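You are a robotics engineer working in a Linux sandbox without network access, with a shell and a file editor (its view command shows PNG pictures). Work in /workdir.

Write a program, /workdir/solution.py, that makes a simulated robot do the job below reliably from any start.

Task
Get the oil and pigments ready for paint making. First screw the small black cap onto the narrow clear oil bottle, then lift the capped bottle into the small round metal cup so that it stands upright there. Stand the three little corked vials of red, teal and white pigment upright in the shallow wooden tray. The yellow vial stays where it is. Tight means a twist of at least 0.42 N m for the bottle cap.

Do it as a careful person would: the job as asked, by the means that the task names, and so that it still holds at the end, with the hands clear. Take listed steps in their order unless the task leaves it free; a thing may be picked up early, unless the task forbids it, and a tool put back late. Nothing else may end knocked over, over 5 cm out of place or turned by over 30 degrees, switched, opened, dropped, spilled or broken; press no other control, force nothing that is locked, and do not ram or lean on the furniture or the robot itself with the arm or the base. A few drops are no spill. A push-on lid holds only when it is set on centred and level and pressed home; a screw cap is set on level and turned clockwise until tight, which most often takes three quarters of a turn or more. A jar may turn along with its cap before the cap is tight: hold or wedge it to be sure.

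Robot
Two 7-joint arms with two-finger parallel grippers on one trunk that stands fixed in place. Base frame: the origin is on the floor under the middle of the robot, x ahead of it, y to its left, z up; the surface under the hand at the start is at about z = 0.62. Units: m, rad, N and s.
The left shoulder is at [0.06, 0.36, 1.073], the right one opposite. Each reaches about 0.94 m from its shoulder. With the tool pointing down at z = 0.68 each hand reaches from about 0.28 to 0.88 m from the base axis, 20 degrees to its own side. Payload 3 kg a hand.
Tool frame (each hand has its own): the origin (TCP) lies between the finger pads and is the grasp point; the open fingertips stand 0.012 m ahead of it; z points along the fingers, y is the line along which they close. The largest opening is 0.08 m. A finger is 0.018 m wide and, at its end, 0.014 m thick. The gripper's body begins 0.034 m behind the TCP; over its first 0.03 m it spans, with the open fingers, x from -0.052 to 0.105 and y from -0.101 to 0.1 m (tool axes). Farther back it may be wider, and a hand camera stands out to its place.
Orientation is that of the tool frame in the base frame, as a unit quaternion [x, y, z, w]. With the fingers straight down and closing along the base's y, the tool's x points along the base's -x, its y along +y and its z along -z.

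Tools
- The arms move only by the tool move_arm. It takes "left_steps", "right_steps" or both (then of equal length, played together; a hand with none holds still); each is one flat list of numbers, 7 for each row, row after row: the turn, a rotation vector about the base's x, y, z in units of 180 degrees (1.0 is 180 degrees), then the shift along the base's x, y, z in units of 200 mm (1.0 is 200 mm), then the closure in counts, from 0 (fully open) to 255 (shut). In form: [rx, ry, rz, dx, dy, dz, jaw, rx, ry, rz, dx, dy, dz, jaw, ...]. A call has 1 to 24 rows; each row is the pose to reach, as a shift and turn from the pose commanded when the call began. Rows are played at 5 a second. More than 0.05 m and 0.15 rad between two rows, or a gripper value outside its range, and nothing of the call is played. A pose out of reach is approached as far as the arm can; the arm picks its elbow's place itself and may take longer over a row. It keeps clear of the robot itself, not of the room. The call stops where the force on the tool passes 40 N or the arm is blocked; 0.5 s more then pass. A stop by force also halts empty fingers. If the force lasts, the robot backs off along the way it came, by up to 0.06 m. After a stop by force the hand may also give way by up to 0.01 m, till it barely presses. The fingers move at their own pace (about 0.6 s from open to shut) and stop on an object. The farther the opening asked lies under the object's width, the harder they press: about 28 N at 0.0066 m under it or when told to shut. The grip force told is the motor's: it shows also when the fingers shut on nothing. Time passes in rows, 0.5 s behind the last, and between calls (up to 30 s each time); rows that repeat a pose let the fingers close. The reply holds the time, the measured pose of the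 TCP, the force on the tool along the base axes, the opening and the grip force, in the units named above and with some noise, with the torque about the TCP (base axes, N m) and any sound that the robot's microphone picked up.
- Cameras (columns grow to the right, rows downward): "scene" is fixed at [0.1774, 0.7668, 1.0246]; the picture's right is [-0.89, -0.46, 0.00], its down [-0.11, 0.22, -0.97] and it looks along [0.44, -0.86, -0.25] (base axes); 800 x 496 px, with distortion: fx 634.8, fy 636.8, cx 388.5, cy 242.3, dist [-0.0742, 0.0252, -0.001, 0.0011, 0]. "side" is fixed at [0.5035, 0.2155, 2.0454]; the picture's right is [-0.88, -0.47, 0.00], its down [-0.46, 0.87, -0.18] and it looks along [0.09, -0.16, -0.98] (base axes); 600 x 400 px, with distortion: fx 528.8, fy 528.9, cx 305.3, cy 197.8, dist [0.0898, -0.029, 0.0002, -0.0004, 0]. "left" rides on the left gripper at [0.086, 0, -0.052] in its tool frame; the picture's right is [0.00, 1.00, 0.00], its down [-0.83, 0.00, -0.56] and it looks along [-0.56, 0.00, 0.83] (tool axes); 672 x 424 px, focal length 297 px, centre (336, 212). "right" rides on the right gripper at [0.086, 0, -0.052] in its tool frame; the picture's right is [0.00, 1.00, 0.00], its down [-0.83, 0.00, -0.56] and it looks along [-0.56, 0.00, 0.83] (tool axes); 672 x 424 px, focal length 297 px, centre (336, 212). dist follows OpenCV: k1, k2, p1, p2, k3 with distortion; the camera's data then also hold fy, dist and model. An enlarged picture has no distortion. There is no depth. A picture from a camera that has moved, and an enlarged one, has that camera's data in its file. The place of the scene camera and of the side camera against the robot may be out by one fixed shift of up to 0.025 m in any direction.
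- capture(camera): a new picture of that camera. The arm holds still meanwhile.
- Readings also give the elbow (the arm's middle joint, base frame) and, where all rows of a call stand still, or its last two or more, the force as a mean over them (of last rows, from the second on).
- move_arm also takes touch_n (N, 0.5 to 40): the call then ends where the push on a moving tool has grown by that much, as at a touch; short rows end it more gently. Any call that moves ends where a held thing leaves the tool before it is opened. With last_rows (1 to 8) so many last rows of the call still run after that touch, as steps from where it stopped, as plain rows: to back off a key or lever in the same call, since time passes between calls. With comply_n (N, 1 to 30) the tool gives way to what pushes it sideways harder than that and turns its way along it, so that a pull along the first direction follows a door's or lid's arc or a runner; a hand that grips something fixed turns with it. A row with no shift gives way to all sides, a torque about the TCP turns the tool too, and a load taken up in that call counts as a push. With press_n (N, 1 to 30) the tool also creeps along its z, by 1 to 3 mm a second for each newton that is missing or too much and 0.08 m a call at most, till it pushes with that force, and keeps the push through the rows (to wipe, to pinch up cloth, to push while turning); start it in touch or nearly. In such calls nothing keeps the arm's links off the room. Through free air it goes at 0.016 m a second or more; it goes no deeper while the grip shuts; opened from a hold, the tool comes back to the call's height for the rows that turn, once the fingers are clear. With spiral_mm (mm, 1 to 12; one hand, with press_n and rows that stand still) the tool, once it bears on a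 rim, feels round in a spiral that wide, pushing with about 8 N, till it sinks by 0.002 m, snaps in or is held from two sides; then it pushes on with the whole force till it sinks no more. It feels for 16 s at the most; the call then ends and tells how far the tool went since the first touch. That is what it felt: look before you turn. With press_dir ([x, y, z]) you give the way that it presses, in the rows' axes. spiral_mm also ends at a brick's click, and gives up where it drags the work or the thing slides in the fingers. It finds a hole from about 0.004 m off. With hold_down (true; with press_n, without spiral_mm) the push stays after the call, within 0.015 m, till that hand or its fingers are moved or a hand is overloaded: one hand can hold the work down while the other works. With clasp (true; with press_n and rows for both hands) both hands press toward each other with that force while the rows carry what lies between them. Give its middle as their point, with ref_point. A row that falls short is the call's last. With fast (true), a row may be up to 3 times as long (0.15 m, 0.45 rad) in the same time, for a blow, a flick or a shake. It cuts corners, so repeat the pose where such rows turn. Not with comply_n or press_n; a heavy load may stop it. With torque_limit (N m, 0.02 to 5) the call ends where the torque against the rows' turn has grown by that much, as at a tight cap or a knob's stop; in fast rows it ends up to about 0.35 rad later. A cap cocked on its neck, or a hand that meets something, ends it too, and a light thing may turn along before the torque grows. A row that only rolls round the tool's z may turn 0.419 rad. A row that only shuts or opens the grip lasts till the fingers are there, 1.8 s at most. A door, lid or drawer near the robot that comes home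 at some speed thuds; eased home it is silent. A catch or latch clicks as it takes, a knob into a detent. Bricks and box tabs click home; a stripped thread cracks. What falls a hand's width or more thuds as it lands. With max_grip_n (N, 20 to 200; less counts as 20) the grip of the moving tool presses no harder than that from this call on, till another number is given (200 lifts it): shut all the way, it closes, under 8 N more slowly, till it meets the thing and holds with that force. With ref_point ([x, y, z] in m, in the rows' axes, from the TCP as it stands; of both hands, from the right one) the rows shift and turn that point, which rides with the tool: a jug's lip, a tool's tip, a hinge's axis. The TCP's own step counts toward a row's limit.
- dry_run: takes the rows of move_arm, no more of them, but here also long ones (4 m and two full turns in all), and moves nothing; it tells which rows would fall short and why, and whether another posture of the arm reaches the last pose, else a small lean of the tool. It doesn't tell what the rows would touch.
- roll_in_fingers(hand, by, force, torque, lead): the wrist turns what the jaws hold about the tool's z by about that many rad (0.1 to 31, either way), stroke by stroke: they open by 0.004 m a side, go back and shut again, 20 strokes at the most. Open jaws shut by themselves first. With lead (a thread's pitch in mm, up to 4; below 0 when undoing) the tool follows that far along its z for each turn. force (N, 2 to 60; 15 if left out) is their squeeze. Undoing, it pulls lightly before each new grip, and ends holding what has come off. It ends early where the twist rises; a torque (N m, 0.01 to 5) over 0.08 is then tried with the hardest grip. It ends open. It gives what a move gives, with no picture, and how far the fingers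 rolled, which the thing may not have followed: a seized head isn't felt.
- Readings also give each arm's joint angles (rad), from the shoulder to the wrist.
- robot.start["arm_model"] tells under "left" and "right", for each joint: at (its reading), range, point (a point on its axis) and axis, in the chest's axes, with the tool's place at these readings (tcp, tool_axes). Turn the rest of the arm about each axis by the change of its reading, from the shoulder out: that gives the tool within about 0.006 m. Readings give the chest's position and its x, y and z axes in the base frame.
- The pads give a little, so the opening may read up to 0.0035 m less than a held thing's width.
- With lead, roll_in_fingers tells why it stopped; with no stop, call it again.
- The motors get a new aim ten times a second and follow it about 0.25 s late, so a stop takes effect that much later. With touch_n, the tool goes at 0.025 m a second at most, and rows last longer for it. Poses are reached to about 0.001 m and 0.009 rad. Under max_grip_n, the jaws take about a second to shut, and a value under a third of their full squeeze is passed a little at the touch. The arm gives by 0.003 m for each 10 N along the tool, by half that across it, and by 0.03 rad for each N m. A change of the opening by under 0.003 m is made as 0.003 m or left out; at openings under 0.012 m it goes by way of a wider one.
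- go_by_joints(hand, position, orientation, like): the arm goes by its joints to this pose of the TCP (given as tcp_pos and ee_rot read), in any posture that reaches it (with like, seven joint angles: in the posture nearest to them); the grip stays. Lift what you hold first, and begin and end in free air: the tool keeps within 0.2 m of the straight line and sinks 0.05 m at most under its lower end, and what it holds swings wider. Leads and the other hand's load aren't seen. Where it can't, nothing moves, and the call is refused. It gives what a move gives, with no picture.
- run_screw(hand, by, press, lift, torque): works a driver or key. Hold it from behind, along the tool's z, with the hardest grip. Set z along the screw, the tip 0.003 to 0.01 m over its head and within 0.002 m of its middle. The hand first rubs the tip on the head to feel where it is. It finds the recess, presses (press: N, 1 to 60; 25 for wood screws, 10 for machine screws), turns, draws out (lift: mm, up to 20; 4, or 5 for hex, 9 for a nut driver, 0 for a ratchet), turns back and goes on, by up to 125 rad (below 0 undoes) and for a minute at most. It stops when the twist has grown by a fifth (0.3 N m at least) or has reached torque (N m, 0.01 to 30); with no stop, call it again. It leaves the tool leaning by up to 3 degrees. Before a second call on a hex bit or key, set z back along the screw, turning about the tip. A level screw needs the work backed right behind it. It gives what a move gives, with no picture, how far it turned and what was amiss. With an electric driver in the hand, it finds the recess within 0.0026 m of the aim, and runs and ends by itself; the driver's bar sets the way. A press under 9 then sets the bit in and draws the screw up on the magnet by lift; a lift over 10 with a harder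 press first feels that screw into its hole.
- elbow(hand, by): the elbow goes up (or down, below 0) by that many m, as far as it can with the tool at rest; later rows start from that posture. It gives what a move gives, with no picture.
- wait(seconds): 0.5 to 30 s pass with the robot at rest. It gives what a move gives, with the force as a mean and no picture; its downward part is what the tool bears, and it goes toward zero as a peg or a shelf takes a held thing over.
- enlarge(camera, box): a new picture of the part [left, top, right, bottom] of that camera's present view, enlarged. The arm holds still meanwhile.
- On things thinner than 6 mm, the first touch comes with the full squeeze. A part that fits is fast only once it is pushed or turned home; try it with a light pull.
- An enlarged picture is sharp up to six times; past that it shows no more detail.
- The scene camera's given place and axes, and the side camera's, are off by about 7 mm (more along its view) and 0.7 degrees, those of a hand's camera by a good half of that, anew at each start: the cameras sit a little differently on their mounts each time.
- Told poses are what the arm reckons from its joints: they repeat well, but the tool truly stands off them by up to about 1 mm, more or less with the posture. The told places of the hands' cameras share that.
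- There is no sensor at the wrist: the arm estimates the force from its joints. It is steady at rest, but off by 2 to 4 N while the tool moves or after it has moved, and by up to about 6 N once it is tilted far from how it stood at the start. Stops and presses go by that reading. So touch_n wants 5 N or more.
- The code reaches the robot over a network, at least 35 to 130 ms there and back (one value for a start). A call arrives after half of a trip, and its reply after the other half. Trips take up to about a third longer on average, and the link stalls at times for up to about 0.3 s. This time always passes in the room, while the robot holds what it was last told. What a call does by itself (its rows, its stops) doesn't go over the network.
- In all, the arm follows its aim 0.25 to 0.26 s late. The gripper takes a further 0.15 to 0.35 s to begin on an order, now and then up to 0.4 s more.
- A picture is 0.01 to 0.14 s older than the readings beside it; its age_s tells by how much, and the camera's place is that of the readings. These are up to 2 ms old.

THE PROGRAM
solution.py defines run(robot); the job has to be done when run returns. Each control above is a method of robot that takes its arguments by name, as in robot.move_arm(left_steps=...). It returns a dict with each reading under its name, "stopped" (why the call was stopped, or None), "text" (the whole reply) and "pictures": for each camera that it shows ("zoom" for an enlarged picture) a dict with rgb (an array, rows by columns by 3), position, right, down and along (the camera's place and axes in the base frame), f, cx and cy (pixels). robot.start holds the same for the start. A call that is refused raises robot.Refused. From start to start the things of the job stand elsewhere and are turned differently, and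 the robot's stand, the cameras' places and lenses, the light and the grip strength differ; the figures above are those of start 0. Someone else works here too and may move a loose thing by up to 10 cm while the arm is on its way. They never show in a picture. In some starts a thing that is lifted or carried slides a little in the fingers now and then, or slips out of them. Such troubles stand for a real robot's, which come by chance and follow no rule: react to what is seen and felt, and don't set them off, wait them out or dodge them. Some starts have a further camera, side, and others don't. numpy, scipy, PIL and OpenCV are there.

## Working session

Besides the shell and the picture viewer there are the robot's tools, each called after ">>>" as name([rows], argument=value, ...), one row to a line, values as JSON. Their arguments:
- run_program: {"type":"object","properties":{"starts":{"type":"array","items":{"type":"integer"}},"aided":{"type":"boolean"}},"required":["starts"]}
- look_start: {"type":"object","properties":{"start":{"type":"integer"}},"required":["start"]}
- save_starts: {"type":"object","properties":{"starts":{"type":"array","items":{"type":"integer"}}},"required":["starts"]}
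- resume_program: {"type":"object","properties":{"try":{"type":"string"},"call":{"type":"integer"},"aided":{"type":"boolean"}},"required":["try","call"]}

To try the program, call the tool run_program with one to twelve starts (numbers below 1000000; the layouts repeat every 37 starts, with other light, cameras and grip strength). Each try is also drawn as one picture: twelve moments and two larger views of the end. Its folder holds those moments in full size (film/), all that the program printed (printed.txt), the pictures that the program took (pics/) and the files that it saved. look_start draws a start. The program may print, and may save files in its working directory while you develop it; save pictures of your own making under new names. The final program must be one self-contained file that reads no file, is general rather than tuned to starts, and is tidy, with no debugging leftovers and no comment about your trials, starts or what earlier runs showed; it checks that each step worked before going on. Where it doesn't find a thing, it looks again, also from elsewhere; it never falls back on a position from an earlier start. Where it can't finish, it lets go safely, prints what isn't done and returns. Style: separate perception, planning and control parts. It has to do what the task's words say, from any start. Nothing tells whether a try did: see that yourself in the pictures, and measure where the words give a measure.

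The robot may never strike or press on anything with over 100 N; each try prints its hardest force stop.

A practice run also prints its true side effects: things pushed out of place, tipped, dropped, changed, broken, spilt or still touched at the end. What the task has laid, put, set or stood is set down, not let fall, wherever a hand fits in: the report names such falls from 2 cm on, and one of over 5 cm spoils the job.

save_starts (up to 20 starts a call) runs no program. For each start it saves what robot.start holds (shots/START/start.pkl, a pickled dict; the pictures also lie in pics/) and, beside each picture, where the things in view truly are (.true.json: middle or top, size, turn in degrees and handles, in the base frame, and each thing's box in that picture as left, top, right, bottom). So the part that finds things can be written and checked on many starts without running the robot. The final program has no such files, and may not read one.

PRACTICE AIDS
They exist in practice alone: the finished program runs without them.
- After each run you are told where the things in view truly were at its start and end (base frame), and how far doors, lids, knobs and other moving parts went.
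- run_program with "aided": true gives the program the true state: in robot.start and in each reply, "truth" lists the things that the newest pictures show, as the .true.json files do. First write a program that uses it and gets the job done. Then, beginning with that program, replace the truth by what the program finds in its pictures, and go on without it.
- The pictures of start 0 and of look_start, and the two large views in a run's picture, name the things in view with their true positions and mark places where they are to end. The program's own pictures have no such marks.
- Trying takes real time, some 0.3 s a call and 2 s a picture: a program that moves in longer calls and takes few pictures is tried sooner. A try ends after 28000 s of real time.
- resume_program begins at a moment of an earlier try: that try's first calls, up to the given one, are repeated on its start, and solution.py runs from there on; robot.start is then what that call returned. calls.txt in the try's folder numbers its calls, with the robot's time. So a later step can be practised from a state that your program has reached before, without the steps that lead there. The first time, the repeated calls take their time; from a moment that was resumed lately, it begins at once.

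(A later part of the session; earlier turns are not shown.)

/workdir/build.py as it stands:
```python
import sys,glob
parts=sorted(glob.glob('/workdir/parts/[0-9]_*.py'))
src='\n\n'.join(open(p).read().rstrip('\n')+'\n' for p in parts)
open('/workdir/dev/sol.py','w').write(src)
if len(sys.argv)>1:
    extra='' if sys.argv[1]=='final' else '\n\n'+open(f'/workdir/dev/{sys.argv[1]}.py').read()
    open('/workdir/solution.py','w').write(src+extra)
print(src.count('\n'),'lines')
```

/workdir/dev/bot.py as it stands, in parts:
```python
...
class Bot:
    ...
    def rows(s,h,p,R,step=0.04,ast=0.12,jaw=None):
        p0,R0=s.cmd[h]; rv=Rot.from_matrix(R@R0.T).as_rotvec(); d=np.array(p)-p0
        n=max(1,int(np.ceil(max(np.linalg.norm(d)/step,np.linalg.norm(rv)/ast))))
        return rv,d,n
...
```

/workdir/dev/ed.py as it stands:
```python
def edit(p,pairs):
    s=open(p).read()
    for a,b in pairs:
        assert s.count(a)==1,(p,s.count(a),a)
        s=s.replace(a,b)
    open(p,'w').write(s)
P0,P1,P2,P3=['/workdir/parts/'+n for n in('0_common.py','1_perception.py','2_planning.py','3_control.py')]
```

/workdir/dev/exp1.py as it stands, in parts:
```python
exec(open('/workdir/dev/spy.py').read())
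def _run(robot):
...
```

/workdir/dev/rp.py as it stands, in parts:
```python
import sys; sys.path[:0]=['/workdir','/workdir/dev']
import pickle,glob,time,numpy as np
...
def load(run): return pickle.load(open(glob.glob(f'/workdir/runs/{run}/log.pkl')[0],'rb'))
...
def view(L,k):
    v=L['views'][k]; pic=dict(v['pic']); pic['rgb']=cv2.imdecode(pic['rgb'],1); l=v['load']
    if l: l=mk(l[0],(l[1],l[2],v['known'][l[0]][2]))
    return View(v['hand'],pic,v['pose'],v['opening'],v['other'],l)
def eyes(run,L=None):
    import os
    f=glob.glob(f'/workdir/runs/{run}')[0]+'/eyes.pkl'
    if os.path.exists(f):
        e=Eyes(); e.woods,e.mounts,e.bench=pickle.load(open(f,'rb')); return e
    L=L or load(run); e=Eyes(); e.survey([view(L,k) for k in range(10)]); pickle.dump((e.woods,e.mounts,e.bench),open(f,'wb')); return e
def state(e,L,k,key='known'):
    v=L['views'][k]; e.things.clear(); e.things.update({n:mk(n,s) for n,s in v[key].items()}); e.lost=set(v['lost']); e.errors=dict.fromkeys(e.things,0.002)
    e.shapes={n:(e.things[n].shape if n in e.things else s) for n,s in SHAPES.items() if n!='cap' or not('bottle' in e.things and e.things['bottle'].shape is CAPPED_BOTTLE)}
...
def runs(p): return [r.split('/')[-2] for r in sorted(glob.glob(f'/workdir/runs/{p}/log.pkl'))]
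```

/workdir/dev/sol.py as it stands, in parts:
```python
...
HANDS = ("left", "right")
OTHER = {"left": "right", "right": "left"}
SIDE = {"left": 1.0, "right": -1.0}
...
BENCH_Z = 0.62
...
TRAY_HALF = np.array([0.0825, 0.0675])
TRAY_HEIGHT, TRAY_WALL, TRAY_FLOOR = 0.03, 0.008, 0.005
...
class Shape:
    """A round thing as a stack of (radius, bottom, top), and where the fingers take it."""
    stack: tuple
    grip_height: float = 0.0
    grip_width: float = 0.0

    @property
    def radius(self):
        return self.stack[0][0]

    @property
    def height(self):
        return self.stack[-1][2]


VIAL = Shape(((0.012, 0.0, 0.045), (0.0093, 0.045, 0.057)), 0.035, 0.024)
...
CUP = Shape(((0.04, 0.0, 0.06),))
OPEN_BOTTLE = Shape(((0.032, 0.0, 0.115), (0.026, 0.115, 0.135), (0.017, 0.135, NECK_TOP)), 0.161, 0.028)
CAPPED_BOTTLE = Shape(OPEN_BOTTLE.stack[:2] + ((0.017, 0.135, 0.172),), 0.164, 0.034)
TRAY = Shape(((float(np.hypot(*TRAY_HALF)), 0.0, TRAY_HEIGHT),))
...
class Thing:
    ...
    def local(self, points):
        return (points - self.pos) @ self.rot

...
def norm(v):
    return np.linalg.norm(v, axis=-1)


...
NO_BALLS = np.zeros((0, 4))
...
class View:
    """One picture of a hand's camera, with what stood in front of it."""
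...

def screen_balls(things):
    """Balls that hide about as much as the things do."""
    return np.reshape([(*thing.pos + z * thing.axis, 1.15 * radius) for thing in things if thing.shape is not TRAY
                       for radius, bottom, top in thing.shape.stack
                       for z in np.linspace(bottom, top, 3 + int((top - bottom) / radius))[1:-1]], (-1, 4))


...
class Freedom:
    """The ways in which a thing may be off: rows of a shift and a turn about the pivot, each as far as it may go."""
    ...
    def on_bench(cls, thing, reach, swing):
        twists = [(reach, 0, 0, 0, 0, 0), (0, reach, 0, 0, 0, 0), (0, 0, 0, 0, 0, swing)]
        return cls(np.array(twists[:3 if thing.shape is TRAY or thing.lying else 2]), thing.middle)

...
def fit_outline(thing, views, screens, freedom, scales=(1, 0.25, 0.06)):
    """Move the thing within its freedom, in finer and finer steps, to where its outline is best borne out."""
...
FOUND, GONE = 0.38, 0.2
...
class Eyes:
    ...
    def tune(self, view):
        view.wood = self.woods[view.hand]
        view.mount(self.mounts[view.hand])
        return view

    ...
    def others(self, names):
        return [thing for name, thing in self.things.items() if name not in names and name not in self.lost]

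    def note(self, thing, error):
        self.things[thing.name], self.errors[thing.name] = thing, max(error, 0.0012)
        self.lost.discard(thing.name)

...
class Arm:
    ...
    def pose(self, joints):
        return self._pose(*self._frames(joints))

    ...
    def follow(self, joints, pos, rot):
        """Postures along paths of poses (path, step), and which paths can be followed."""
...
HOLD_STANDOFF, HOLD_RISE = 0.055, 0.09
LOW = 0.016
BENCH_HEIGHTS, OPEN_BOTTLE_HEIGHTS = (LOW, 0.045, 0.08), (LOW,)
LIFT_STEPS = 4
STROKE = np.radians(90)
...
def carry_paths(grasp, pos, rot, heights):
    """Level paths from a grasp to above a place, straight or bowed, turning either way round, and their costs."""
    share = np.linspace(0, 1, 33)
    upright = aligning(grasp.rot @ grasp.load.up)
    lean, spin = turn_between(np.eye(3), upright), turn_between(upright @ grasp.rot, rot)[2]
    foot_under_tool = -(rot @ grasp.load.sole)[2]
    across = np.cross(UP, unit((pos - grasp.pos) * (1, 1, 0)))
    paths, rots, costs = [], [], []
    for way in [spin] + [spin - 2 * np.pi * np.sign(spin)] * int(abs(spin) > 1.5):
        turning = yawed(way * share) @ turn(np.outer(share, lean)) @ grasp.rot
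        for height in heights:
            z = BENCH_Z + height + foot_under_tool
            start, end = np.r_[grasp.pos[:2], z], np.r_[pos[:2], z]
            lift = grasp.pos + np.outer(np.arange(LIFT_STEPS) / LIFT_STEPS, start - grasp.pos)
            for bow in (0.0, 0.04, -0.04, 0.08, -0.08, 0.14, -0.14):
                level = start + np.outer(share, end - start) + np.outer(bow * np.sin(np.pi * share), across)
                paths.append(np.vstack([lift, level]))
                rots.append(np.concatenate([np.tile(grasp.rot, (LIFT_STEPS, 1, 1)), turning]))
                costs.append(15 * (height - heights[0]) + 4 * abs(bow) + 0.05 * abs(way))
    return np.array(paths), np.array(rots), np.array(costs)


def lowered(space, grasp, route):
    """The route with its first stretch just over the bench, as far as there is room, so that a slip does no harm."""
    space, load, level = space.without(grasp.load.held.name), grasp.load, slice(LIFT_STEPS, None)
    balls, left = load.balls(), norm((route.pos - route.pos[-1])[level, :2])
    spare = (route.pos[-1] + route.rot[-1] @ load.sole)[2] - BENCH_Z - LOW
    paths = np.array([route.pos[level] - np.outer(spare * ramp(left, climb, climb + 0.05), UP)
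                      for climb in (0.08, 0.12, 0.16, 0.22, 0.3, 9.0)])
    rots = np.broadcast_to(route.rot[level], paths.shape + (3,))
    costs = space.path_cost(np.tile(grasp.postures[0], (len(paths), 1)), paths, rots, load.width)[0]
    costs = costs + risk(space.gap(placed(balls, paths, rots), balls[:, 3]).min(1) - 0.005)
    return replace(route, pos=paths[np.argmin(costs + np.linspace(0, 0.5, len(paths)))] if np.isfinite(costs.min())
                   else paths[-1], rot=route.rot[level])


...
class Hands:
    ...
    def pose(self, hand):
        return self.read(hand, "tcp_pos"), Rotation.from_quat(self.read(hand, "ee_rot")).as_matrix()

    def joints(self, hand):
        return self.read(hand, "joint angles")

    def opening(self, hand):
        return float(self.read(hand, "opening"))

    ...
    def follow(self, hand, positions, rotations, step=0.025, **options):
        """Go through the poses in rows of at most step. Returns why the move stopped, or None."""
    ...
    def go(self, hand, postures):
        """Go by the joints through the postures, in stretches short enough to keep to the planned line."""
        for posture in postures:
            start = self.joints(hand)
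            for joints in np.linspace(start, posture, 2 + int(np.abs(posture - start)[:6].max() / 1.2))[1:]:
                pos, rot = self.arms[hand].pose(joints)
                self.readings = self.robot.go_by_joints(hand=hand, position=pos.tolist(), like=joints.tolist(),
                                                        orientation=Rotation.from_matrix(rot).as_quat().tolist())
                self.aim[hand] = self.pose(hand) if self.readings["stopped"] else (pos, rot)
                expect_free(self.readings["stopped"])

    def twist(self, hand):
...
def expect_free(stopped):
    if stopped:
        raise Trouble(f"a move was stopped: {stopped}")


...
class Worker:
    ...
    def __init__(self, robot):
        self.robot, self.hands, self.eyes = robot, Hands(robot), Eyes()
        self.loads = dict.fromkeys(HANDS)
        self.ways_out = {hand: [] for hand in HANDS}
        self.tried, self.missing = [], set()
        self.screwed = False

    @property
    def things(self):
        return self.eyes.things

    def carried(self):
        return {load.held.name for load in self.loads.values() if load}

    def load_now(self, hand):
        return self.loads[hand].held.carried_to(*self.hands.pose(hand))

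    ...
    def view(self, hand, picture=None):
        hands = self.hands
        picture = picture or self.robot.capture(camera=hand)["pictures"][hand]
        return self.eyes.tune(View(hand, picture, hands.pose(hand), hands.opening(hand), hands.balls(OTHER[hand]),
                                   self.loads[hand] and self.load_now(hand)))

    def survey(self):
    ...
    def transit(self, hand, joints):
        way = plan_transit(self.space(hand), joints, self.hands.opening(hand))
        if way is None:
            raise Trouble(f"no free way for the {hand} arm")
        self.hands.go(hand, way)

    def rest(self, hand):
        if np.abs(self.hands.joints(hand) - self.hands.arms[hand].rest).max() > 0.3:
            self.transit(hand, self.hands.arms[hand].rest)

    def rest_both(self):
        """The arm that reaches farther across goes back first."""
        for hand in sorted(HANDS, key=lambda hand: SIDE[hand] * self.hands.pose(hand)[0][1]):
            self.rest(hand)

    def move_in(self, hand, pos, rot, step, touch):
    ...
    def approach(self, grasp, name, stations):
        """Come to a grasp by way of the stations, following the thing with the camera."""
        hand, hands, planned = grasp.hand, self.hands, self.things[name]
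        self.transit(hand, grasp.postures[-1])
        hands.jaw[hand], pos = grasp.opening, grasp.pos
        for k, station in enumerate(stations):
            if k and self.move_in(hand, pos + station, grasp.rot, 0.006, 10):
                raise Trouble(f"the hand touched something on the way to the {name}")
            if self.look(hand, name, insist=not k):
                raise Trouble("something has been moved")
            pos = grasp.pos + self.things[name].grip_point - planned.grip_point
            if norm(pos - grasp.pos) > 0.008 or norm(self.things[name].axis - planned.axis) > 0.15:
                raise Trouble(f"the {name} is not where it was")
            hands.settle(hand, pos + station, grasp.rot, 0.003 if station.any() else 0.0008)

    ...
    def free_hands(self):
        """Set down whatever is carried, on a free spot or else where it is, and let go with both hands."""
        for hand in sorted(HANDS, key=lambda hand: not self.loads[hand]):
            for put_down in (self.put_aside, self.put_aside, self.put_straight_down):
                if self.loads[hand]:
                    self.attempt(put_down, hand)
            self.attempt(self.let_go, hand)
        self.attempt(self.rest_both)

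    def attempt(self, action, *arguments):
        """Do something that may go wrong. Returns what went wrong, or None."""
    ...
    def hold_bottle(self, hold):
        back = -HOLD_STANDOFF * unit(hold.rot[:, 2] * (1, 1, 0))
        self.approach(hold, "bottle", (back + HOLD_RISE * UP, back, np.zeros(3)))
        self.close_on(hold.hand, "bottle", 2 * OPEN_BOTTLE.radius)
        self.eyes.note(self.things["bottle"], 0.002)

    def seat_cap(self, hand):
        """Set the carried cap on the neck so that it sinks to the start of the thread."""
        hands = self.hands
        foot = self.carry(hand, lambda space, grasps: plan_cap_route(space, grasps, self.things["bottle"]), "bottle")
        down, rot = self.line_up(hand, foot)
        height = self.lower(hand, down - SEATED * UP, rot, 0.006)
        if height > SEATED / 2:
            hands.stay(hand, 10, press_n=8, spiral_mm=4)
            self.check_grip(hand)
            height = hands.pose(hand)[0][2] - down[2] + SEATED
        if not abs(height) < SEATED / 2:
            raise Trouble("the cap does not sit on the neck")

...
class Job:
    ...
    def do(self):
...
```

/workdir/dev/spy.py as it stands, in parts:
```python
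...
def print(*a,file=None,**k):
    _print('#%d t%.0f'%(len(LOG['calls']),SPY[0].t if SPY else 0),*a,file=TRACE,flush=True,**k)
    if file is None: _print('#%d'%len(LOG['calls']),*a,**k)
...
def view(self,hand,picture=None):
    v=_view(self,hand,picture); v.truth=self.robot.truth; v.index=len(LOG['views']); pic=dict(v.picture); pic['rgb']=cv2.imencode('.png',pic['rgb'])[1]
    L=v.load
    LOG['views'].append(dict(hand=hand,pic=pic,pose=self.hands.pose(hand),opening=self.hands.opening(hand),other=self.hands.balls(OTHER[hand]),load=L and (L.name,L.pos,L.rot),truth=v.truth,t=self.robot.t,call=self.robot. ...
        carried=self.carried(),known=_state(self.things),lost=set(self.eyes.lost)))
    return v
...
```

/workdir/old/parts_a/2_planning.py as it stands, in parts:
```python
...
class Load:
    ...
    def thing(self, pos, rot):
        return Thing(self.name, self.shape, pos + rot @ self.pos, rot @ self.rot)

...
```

```bash
cd /workdir && export OMP_NUM_THREADS=1 OPENBLAS_NUM_THREADS=1 && python3 build.py
cat > dev/q5.py <<'E'
from rp import *
for run in runs('02[0-3]*')[int(sys.argv[1])::2]:
    L=load(run); C=L['calls']
    for i,(n,kw,o) in enumerate(C):
        if kw.get('press_n')==6:
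            h='left' if 'left_steps' in kw else 'right'; g=OTHER[h]; e=eyes(run,L)
            b=np.array(o[h+'_tcp_pos']); Rg=Rotation.from_quat(o[g+'_ee_rot']).as_matrix(); hp=np.array(o[g+'_tcp_pos'])
            f=lambda p:((p-hp)*(1,1,0)@Rg*1e3)[1:].round(1)
            out=f'{run} op {o[g+"_opening"]} seat {f(b)}'
            ks=[k for k,v in enumerate(L['views']) if v['call']<=i][-6:]
            for k in ks:
                state(e,L,k); v=e.tune(view(L,k)); t=e.things['bottle']; sk=L['views'][k]['carried']
                fit=fit_outline(t,[v],screen_balls(e.others({'bottle',*sk})+[v.load]*bool(v.load)),Freedom.on_bench(t,0.012,0.1))
                if fit.shown>0.35 and fit.score>FOUND: out+=f' | {"H" if v.hand==g else "T"}{"L" if v.load else ""} {f(fit.thing.pos)} e{fit.error*1e3:.1f} s{fit.score:.2f}'
            print(out,flush=True); break
E
cd dev; (python3 q5.py 0 > a.txt &  python3 q5.py 1 > b.txt; wait); cat a.txt b.txt
```

```text
1992 lines
020_start14 op 0.063 seat [0.4 3.1] | T [-1.7  3.2] e3.1 s0.45 | TL [1.2 3.6] e0.7 s0.46 | TL [1.3 2.5] e0.6 s0.67
020_start16 op 0.0632 seat [-0.   8.5] | H [0.6 4.9] e1.5 s0.44 | H [0.2 3.1] e1.0 s0.58 | TL [-0.2  6. ] e0.8 s0.57 | TL [-0.4  6.9] e0.6 s0.66
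021_start17 op 0.0614 seat [-0.8  4. ] | H [0.4 5.3] e0.7 s0.61 | H [-0.5  5.5] e1.5 s0.47 | H [0.4 2.8] e1.3 s0.47 | TL [-0.6  4. ] e0.6 s0.59
021_start21 op 0.0627 seat [0. 4.] | H [0.6 3.4] e1.2 s0.53 | H [0.6 3.2] e1.3 s0.49 | TL [-0.3  3.9] e0.6 s0.63
021_start23 op 0.063 seat [0.  2.9] | H [0.1 3.9] e0.7 s0.57 | H [0.3 3.8] e1.5 s0.44 | H [0.5 4.5] e1.2 s0.46 | TL [0.3 2.8] e0.6 s0.67
021_start25 op 0.0612 seat [1.3 4.7] | H [-0.3  4.5] e1.5 s0.41 | H [-0.2  3.6] e1.1 s0.47 | TL [1.2 4.5] e0.7 s0.51 | TL [1.  4.6] e0.6 s0.71
021_start4 op 0.0622 seat [-0.8  2.1] | H [0.6 4.5] e1.1 s0.47 | H [0.5 4.7] e1.2 s0.49 | TL [2.2 2.5] e0.6 s0.67
023_start101 op 0.0629 seat [-0.8  3.3] | H [-0.1  4.9] e1.2 s0.43 | TL [1.  2.5] e0.7 s0.53
023_start103 op 0.0632 seat [0.5 5.3] | T [-0.3  2.8] e3.2 s0.49 | H [-0.2  4.1] e1.1 s0.52 | TL [0.8 5.2] e0.6 s0.63
023_start105 op 0.0615 seat [0.7 5.5] | H [-0.   4.4] e1.2 s0.49 | H [0.9 5. ] e1.3 s0.43 | TL [0.3 5.7] e0.6 s0.62
023_start107 op 0.0614 seat [1.  4.9] | H [0.3 4.5] e1.1 s0.50 | H [-0.1  4.8] e1.3 s0.45 | TL [1.5 4.8] e0.6 s0.62
023_start109 op 0.0615 seat [-0.6  4.7] | H [0.4 4.1] e0.7 s0.67 | H [0.5 4.4] e1.4 s0.48 | H [0.8 2.9] e1.1 s0.59 | TL [0.9 3.3] e0.6 s0.60
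023_start111 op 0.0634 seat [-2.3  5.4] | H [-0.2  1.9] e1.7 s0.44 | TL [-1.9  6.4] e0.6 s0.62
020_start15 op 0.0633 seat [0.1 4.9] | H [0.1 4.9] e0.7 s0.59 | H [0.7 3. ] e1.5 s0.43 | H [0.8 4.5] e1.6 s0.43 | TL [-0.3  5.1] e0.6 s0.67
021_start14 op 0.063 seat [-0.1  2.9] | T [-1.9  3.6] e3.1 s0.43 | TL [1.4 2.1] e0.8 s0.44 | TL [1.1 3.3] e0.6 s0.65
021_start18 op 0.0629 seat [0.4 4. ] | H [-1.2  3.7] e1.5 s0.42 | H [-0.5  4.4] e1.1 s0.48 | TL [1.2 4.1] e0.7 s0.55 | TL [1.3 4.2] e0.6 s0.69
021_start24 op 0.0633 seat [0.4 5.8] | H [-0.5  3. ] e1.4 s0.47 | H [-0.3  5.1] e1.2 s0.45 | TL [0.  6.3] e0.6 s0.65 | TL [0.5 5.9] e0.6 s0.67
021_start35 op 0.0619 seat [-0.2  4. ] | H [-0.3  4.3] e0.7 s0.69 | H [0.1 4.4] e1.4 s0.44 | H [-0.4  4.8] e1.5 s0.39 | TL [0.6 4.3] e0.6 s0.63
022_start100 op 0.0619 seat [-0.1  6.2] | T [-1.2  3.9] e3.1 s0.42 | TL [0.2 6.4] e0.6 s0.65
023_start102 op 0.0626 seat [-0.  4.] | H [0.5 4.2] e1.3 s0.53 | H [1.2 4.2] e1.6 s0.41 | TL [-0.8  4.5] e0.6 s0.63
023_start106 op 0.0633 seat [-0.5  4.4] | H [0.5 5.1] e1.5 s0.45 | H [0.8 4. ] e1.1 s0.60 | TL [0.4 4.3] e1.1 s0.46 | TL [0.  4.3] e0.6 s0.64
023_start108 op 0.0631 seat [-0.8  8.4] | H [0.5 2.8] e1.1 s0.44 | H [0.6 3.1] e1.2 s0.44 | TL [-2.2  7. ] e0.6 s0.60
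023_start110 op 0.0614 seat [0.3 4.9] | H [0.3 5.1] e1.2 s0.46 | H [0.3 5.6] e1.4 s0.42 | TL [0.1 5.1] e0.6 s0.58
023_start112 op 0.0629 seat [0.2 3.2] | T [0.9 2.5] e2.8 s0.45 | H [0.3 5.2] e1.2 s0.39 | TL [0.3 3.5] e0.6 s0.67
```

```bash
cd /workdir && export OMP_NUM_THREADS=1 OPENBLAS_NUM_THREADS=1 && cp dev/sol.py dev/sol_old.py && cat > /tmp/e4.py <<'E'
import sys; sys.path.insert(0,'/workdir/dev')
from ed import *
edit(P0,[
('''    """A round thing as a stack of (radius, bottom, top), and where the fingers take it."""
    stack: tuple
    grip_height: float = 0.0
    grip_width: float = 0.0
''','''    """A round thing as a stack of (radius, bottom, top), where the fingers take it, and how low it is carried.

    A bottle is carried so high that, should it slip, it stands free of the fingers and is not dragged over.
    """
    stack: tuple
    grip_height: float = 0.0
    grip_width: float = 0.0
    carry_height: float = 0.016
'''),
('0.161, 0.028)','0.161, 0.028, 0.03)'),('0.164, 0.034)','0.164, 0.034, 0.03)')])
edit(P1,[('''    """Balls that hide about as much as the things do."""
    return np.reshape([(*thing.pos + z * thing.axis, 1.15 * radius) for thing in things if thing.shape is not TRAY
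                       for radius, bottom, top in thing.shape.stack
                       for z in np.linspace(bottom, top, 3 + int((top - bottom) / radius))[1:-1]], (-1, 4))
''','''    """Balls that hide about as much as the things do."""
    return np.vstack([NO_BALLS] + [np.c_[thing.pos + balls[:, :3] @ thing.rot.T, balls[:, 3]]
                                   for thing in things for balls in [own_screen(thing.shape)]])
'''),
('''def screen_balls(things):
''','''def own_screen(shape):
    if shape is TRAY:
        corners = (TRAY_HALF - TRAY_WALL / 2) * np.array([(1, 1), (-1, 1), (-1, -1), (1, -1), (1, 1)])
        return np.array([(*spot, z, 0.009) for side in zip(corners, corners[1:])
                         for spot in np.linspace(*side, 10, endpoint=False) for z in (0.008, 0.022)])
    return np.array([(0.0, 0.0, z, 1.15 * radius) for radius, bottom, top in shape.stack
                     for z in np.linspace(bottom, top, 3 + int((top - bottom) / radius))[1:-1]])


def screen_balls(things):
''')])
edit(P2,[
('''LOW = 0.016
BENCH_HEIGHTS, OPEN_BOTTLE_HEIGHTS = (LOW, 0.045, 0.08), (LOW,)
''','''BENCH_HEIGHTS, OPEN_BOTTLE_HEIGHTS = (0.0, 0.045, 0.08), (0.0,)
'''),
('''    paths, rots, costs = [], [], []
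''','''    paths, rots, costs, heights = [], [], [], np.maximum(heights, grasp.load.held.shape.carry_height)
'''),
('- BENCH_Z - LOW\n','- BENCH_Z - load.held.shape.carry_height\n'),
])
edit(P3,[
('''                pos, rot = self.arms[hand].pose(joints)
                self.readings = self.robot.go_by_joints(hand=hand, position=pos.tolist(), like=joints.tolist(),
                                                        orientation=Rotation.from_matrix(rot).as_quat().tolist())
                self.aim[hand] = self.pose(hand) if self.readings["stopped"] else (pos, rot)
                expect_free(self.readings["stopped"])
''','''                expect_free(self.go_stretch(hand, joints))

    def go_stretch(self, hand, joints):
        """Where the robot refuses a move by the joints, the tool feels its way along the same line in rows."""
        pos, rot = self.arms[hand].pose(joints)
        try:
            self.readings = self.robot.go_by_joints(hand=hand, position=pos.tolist(), like=joints.tolist(),
                                                    orientation=Rotation.from_matrix(rot).as_quat().tolist())
        except self.robot.Refused:
            return self.follow(hand, *self.arms[hand].pose(np.linspace(self.joints(hand), joints, 13)[1:]), touch_n=15)
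        self.aim[hand] = self.pose(hand) if self.readings["stopped"] else (pos, rot)
        return self.readings["stopped"]
'''),
('''        self.screwed = False

    @property''','''        self.latest, self.screwed = HANDS[0], False

    @property'''),
('''        hands = self.hands
        picture = picture or self.robot.capture(camera=hand)["pictures"][hand]
        return self.eyes.tune(View(hand, picture, hands.pose(hand), hands.opening(hand), hands.balls(OTHER[hand]),
                                   self.loads[hand] and self.load_now(hand)))
''','''        hands, other = self.hands, OTHER[hand]
        picture = picture or self.robot.capture(camera=hand)["pictures"][hand]
        other_arm = np.vstack([hands.balls(other), screen_balls([self.load_now(other)] if self.loads[other] else [])])
        return self.eyes.tune(View(hand, picture, hands.pose(hand), hands.opening(hand), other_arm,
                                   self.loads[hand] and self.load_now(hand)))
'''),
('''        """The arm that reaches farther across goes back first."""
        for hand in sorted(HANDS, key=lambda hand: SIDE[hand] * self.hands.pose(hand)[0][1]):
            self.rest(hand)
''','''        """The arm that came last goes back first, unless the other is in its way."""
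        self.attempt(self.rest, self.latest)
        self.rest(OTHER[self.latest])
        self.rest(self.latest)
'''),
('''        self.transit(hand, grasp.postures[-1])
        hands.jaw[hand], pos = grasp.opening, grasp.pos
''','''        self.latest = hand
        self.transit(hand, grasp.postures[-1])
        hands.jaw[hand], pos = grasp.opening, grasp.pos
'''),
('''        for hand in sorted(HANDS, key=lambda hand: not self.loads[hand]):
''','''        for hand in (self.latest, OTHER[self.latest]):
'''),
('''            self.attempt(self.let_go, hand)
        self.attempt(self.rest_both)
''','''            self.attempt(self.let_go, hand)
            self.attempt(self.rest, hand)
'''),
('''self.eyes.note(self.things["bottle"], 0.002)''','''self.eyes.note(self.things["bottle"], 0.004)'''),
('spiral_mm=4','spiral_mm=6'),
])
edit('/workdir/dev/spy.py',[("other=self.hands.balls(OTHER[hand])","other=v.other_arm")])
E
python3 /tmp/e4.py && python3 build.py && cat > dev/q6.py <<'E'
from rp import *
import sol_old
def old_screens(things):
    return screen_balls([t for t in things if t.shape is not TRAY])
for run in runs('02[23]*')[int(sys.argv[1])::2]:
    L=load(run); e=eyes(run,L)
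    for k in range(10,len(L['views'])):
        state(e,L,k); sk=L['views'][k]['carried']; v=None; tray=e.things['tray']
        for t in e.others(sk):
            if t.shape is VIAL and (np.abs(tray.local(t.pos)[:2])<TRAY_HALF).all():
                v=v or e.tune(view(L,k)); o=e.others({t.name,*sk})+[v.load]*bool(v.load)
                f=[fit_outline(t,[v],s(o),Freedom.on_bench(t,0.012,0.1)) for s in(old_screens,screen_balls)]
                if max(x.shown for x in f)>0.35: print(run,k,t.name,*['%.2f %.2f %.1f %.1f'%(x.score,x.shown,x.error*1e3,norm(x.thing.pos-t.pos)*1e3) for x in f],flush=True)
E
cd dev; (python3 q6.py 0 > a.txt &  python3 q6.py 1 > b.txt; wait); cat a.txt b.txt > c.txt; python3 - <<'E'
import numpy as np
R=[l.split() for l in open('c.txt')]
for n in('red','teal','white'):
    A=np.array([r[3:] for r in R if r[2]==n],float)
    for a in (A[:,:4],A[:,4:]):
        sh=a[:,1]>0.35; print(n,len(a),'shown',sh.sum(),'seen',(sh&(a[:,0]>0.38)&(a[:,2]<4)).sum(),'lost',((a[:,1]>0.6)&(a[:,0]<0.2)).sum(),'score pct',np.percentile(a[sh,0],[5,25,50]).round(2))
for r in R:
    if float(r[8])>0.6 and float(r[7])<0.38: print(*r)
E
```

```text
2013 lines
red 73 shown 73 seen 56 lost 0 score pct [0.4  0.57 0.72]
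red 73 shown 73 seen 55 lost 0 score pct [0.55 0.67 0.73]
teal 88 shown 88 seen 70 lost 0 score pct [0.5  0.59 0.66]
teal 88 shown 87 seen 68 lost 0 score pct [0.53 0.6  0.67]
white 58 shown 58 seen 42 lost 1 score pct [0.36 0.53 0.67]
white 58 shown 58 seen 42 lost 1 score pct [0.44 0.58 0.68]
022_start100 43 white 0.13 0.65 11.2 1.6 0.13 0.65 11.2 1.6
023_start110 57 red 0.34 0.82 1.7 1.4 0.34 0.82 1.7 1.4
023_start110 57 teal 0.25 0.82 1.9 1.3 0.25 0.82 1.9 1.3
023_start103 35 white 0.37 0.75 0.9 3.8 0.37 0.75 0.9 3.8
```

```bash
cd /workdir && ls && wc -l parts/*.py && cat build.py
```

```text
build.py
dev
mont.py
old
parts
pics
runs
shots
solution.py
start0
tools_lay.py
tools_lay2.py
  173 parts/0_common.py
  535 parts/1_perception.py
  721 parts/2_planning.py
  578 parts/3_control.py
 2007 total
import sys,glob
parts=sorted(glob.glob('/workdir/parts/[0-9]_*.py'))
src='\n\n'.join(open(p).read().rstrip('\n')+'\n' for p in parts)
open('/workdir/dev/sol.py','w').write(src)
if len(sys.argv)>1:
    extra='' if sys.argv[1]=='final' else '\n\n'+open(f'/workdir/dev/{sys.argv[1]}.py').read()
    open('/workdir/solution.py','w').write(src+extra)
print(src.count('\n'),'lines')
```

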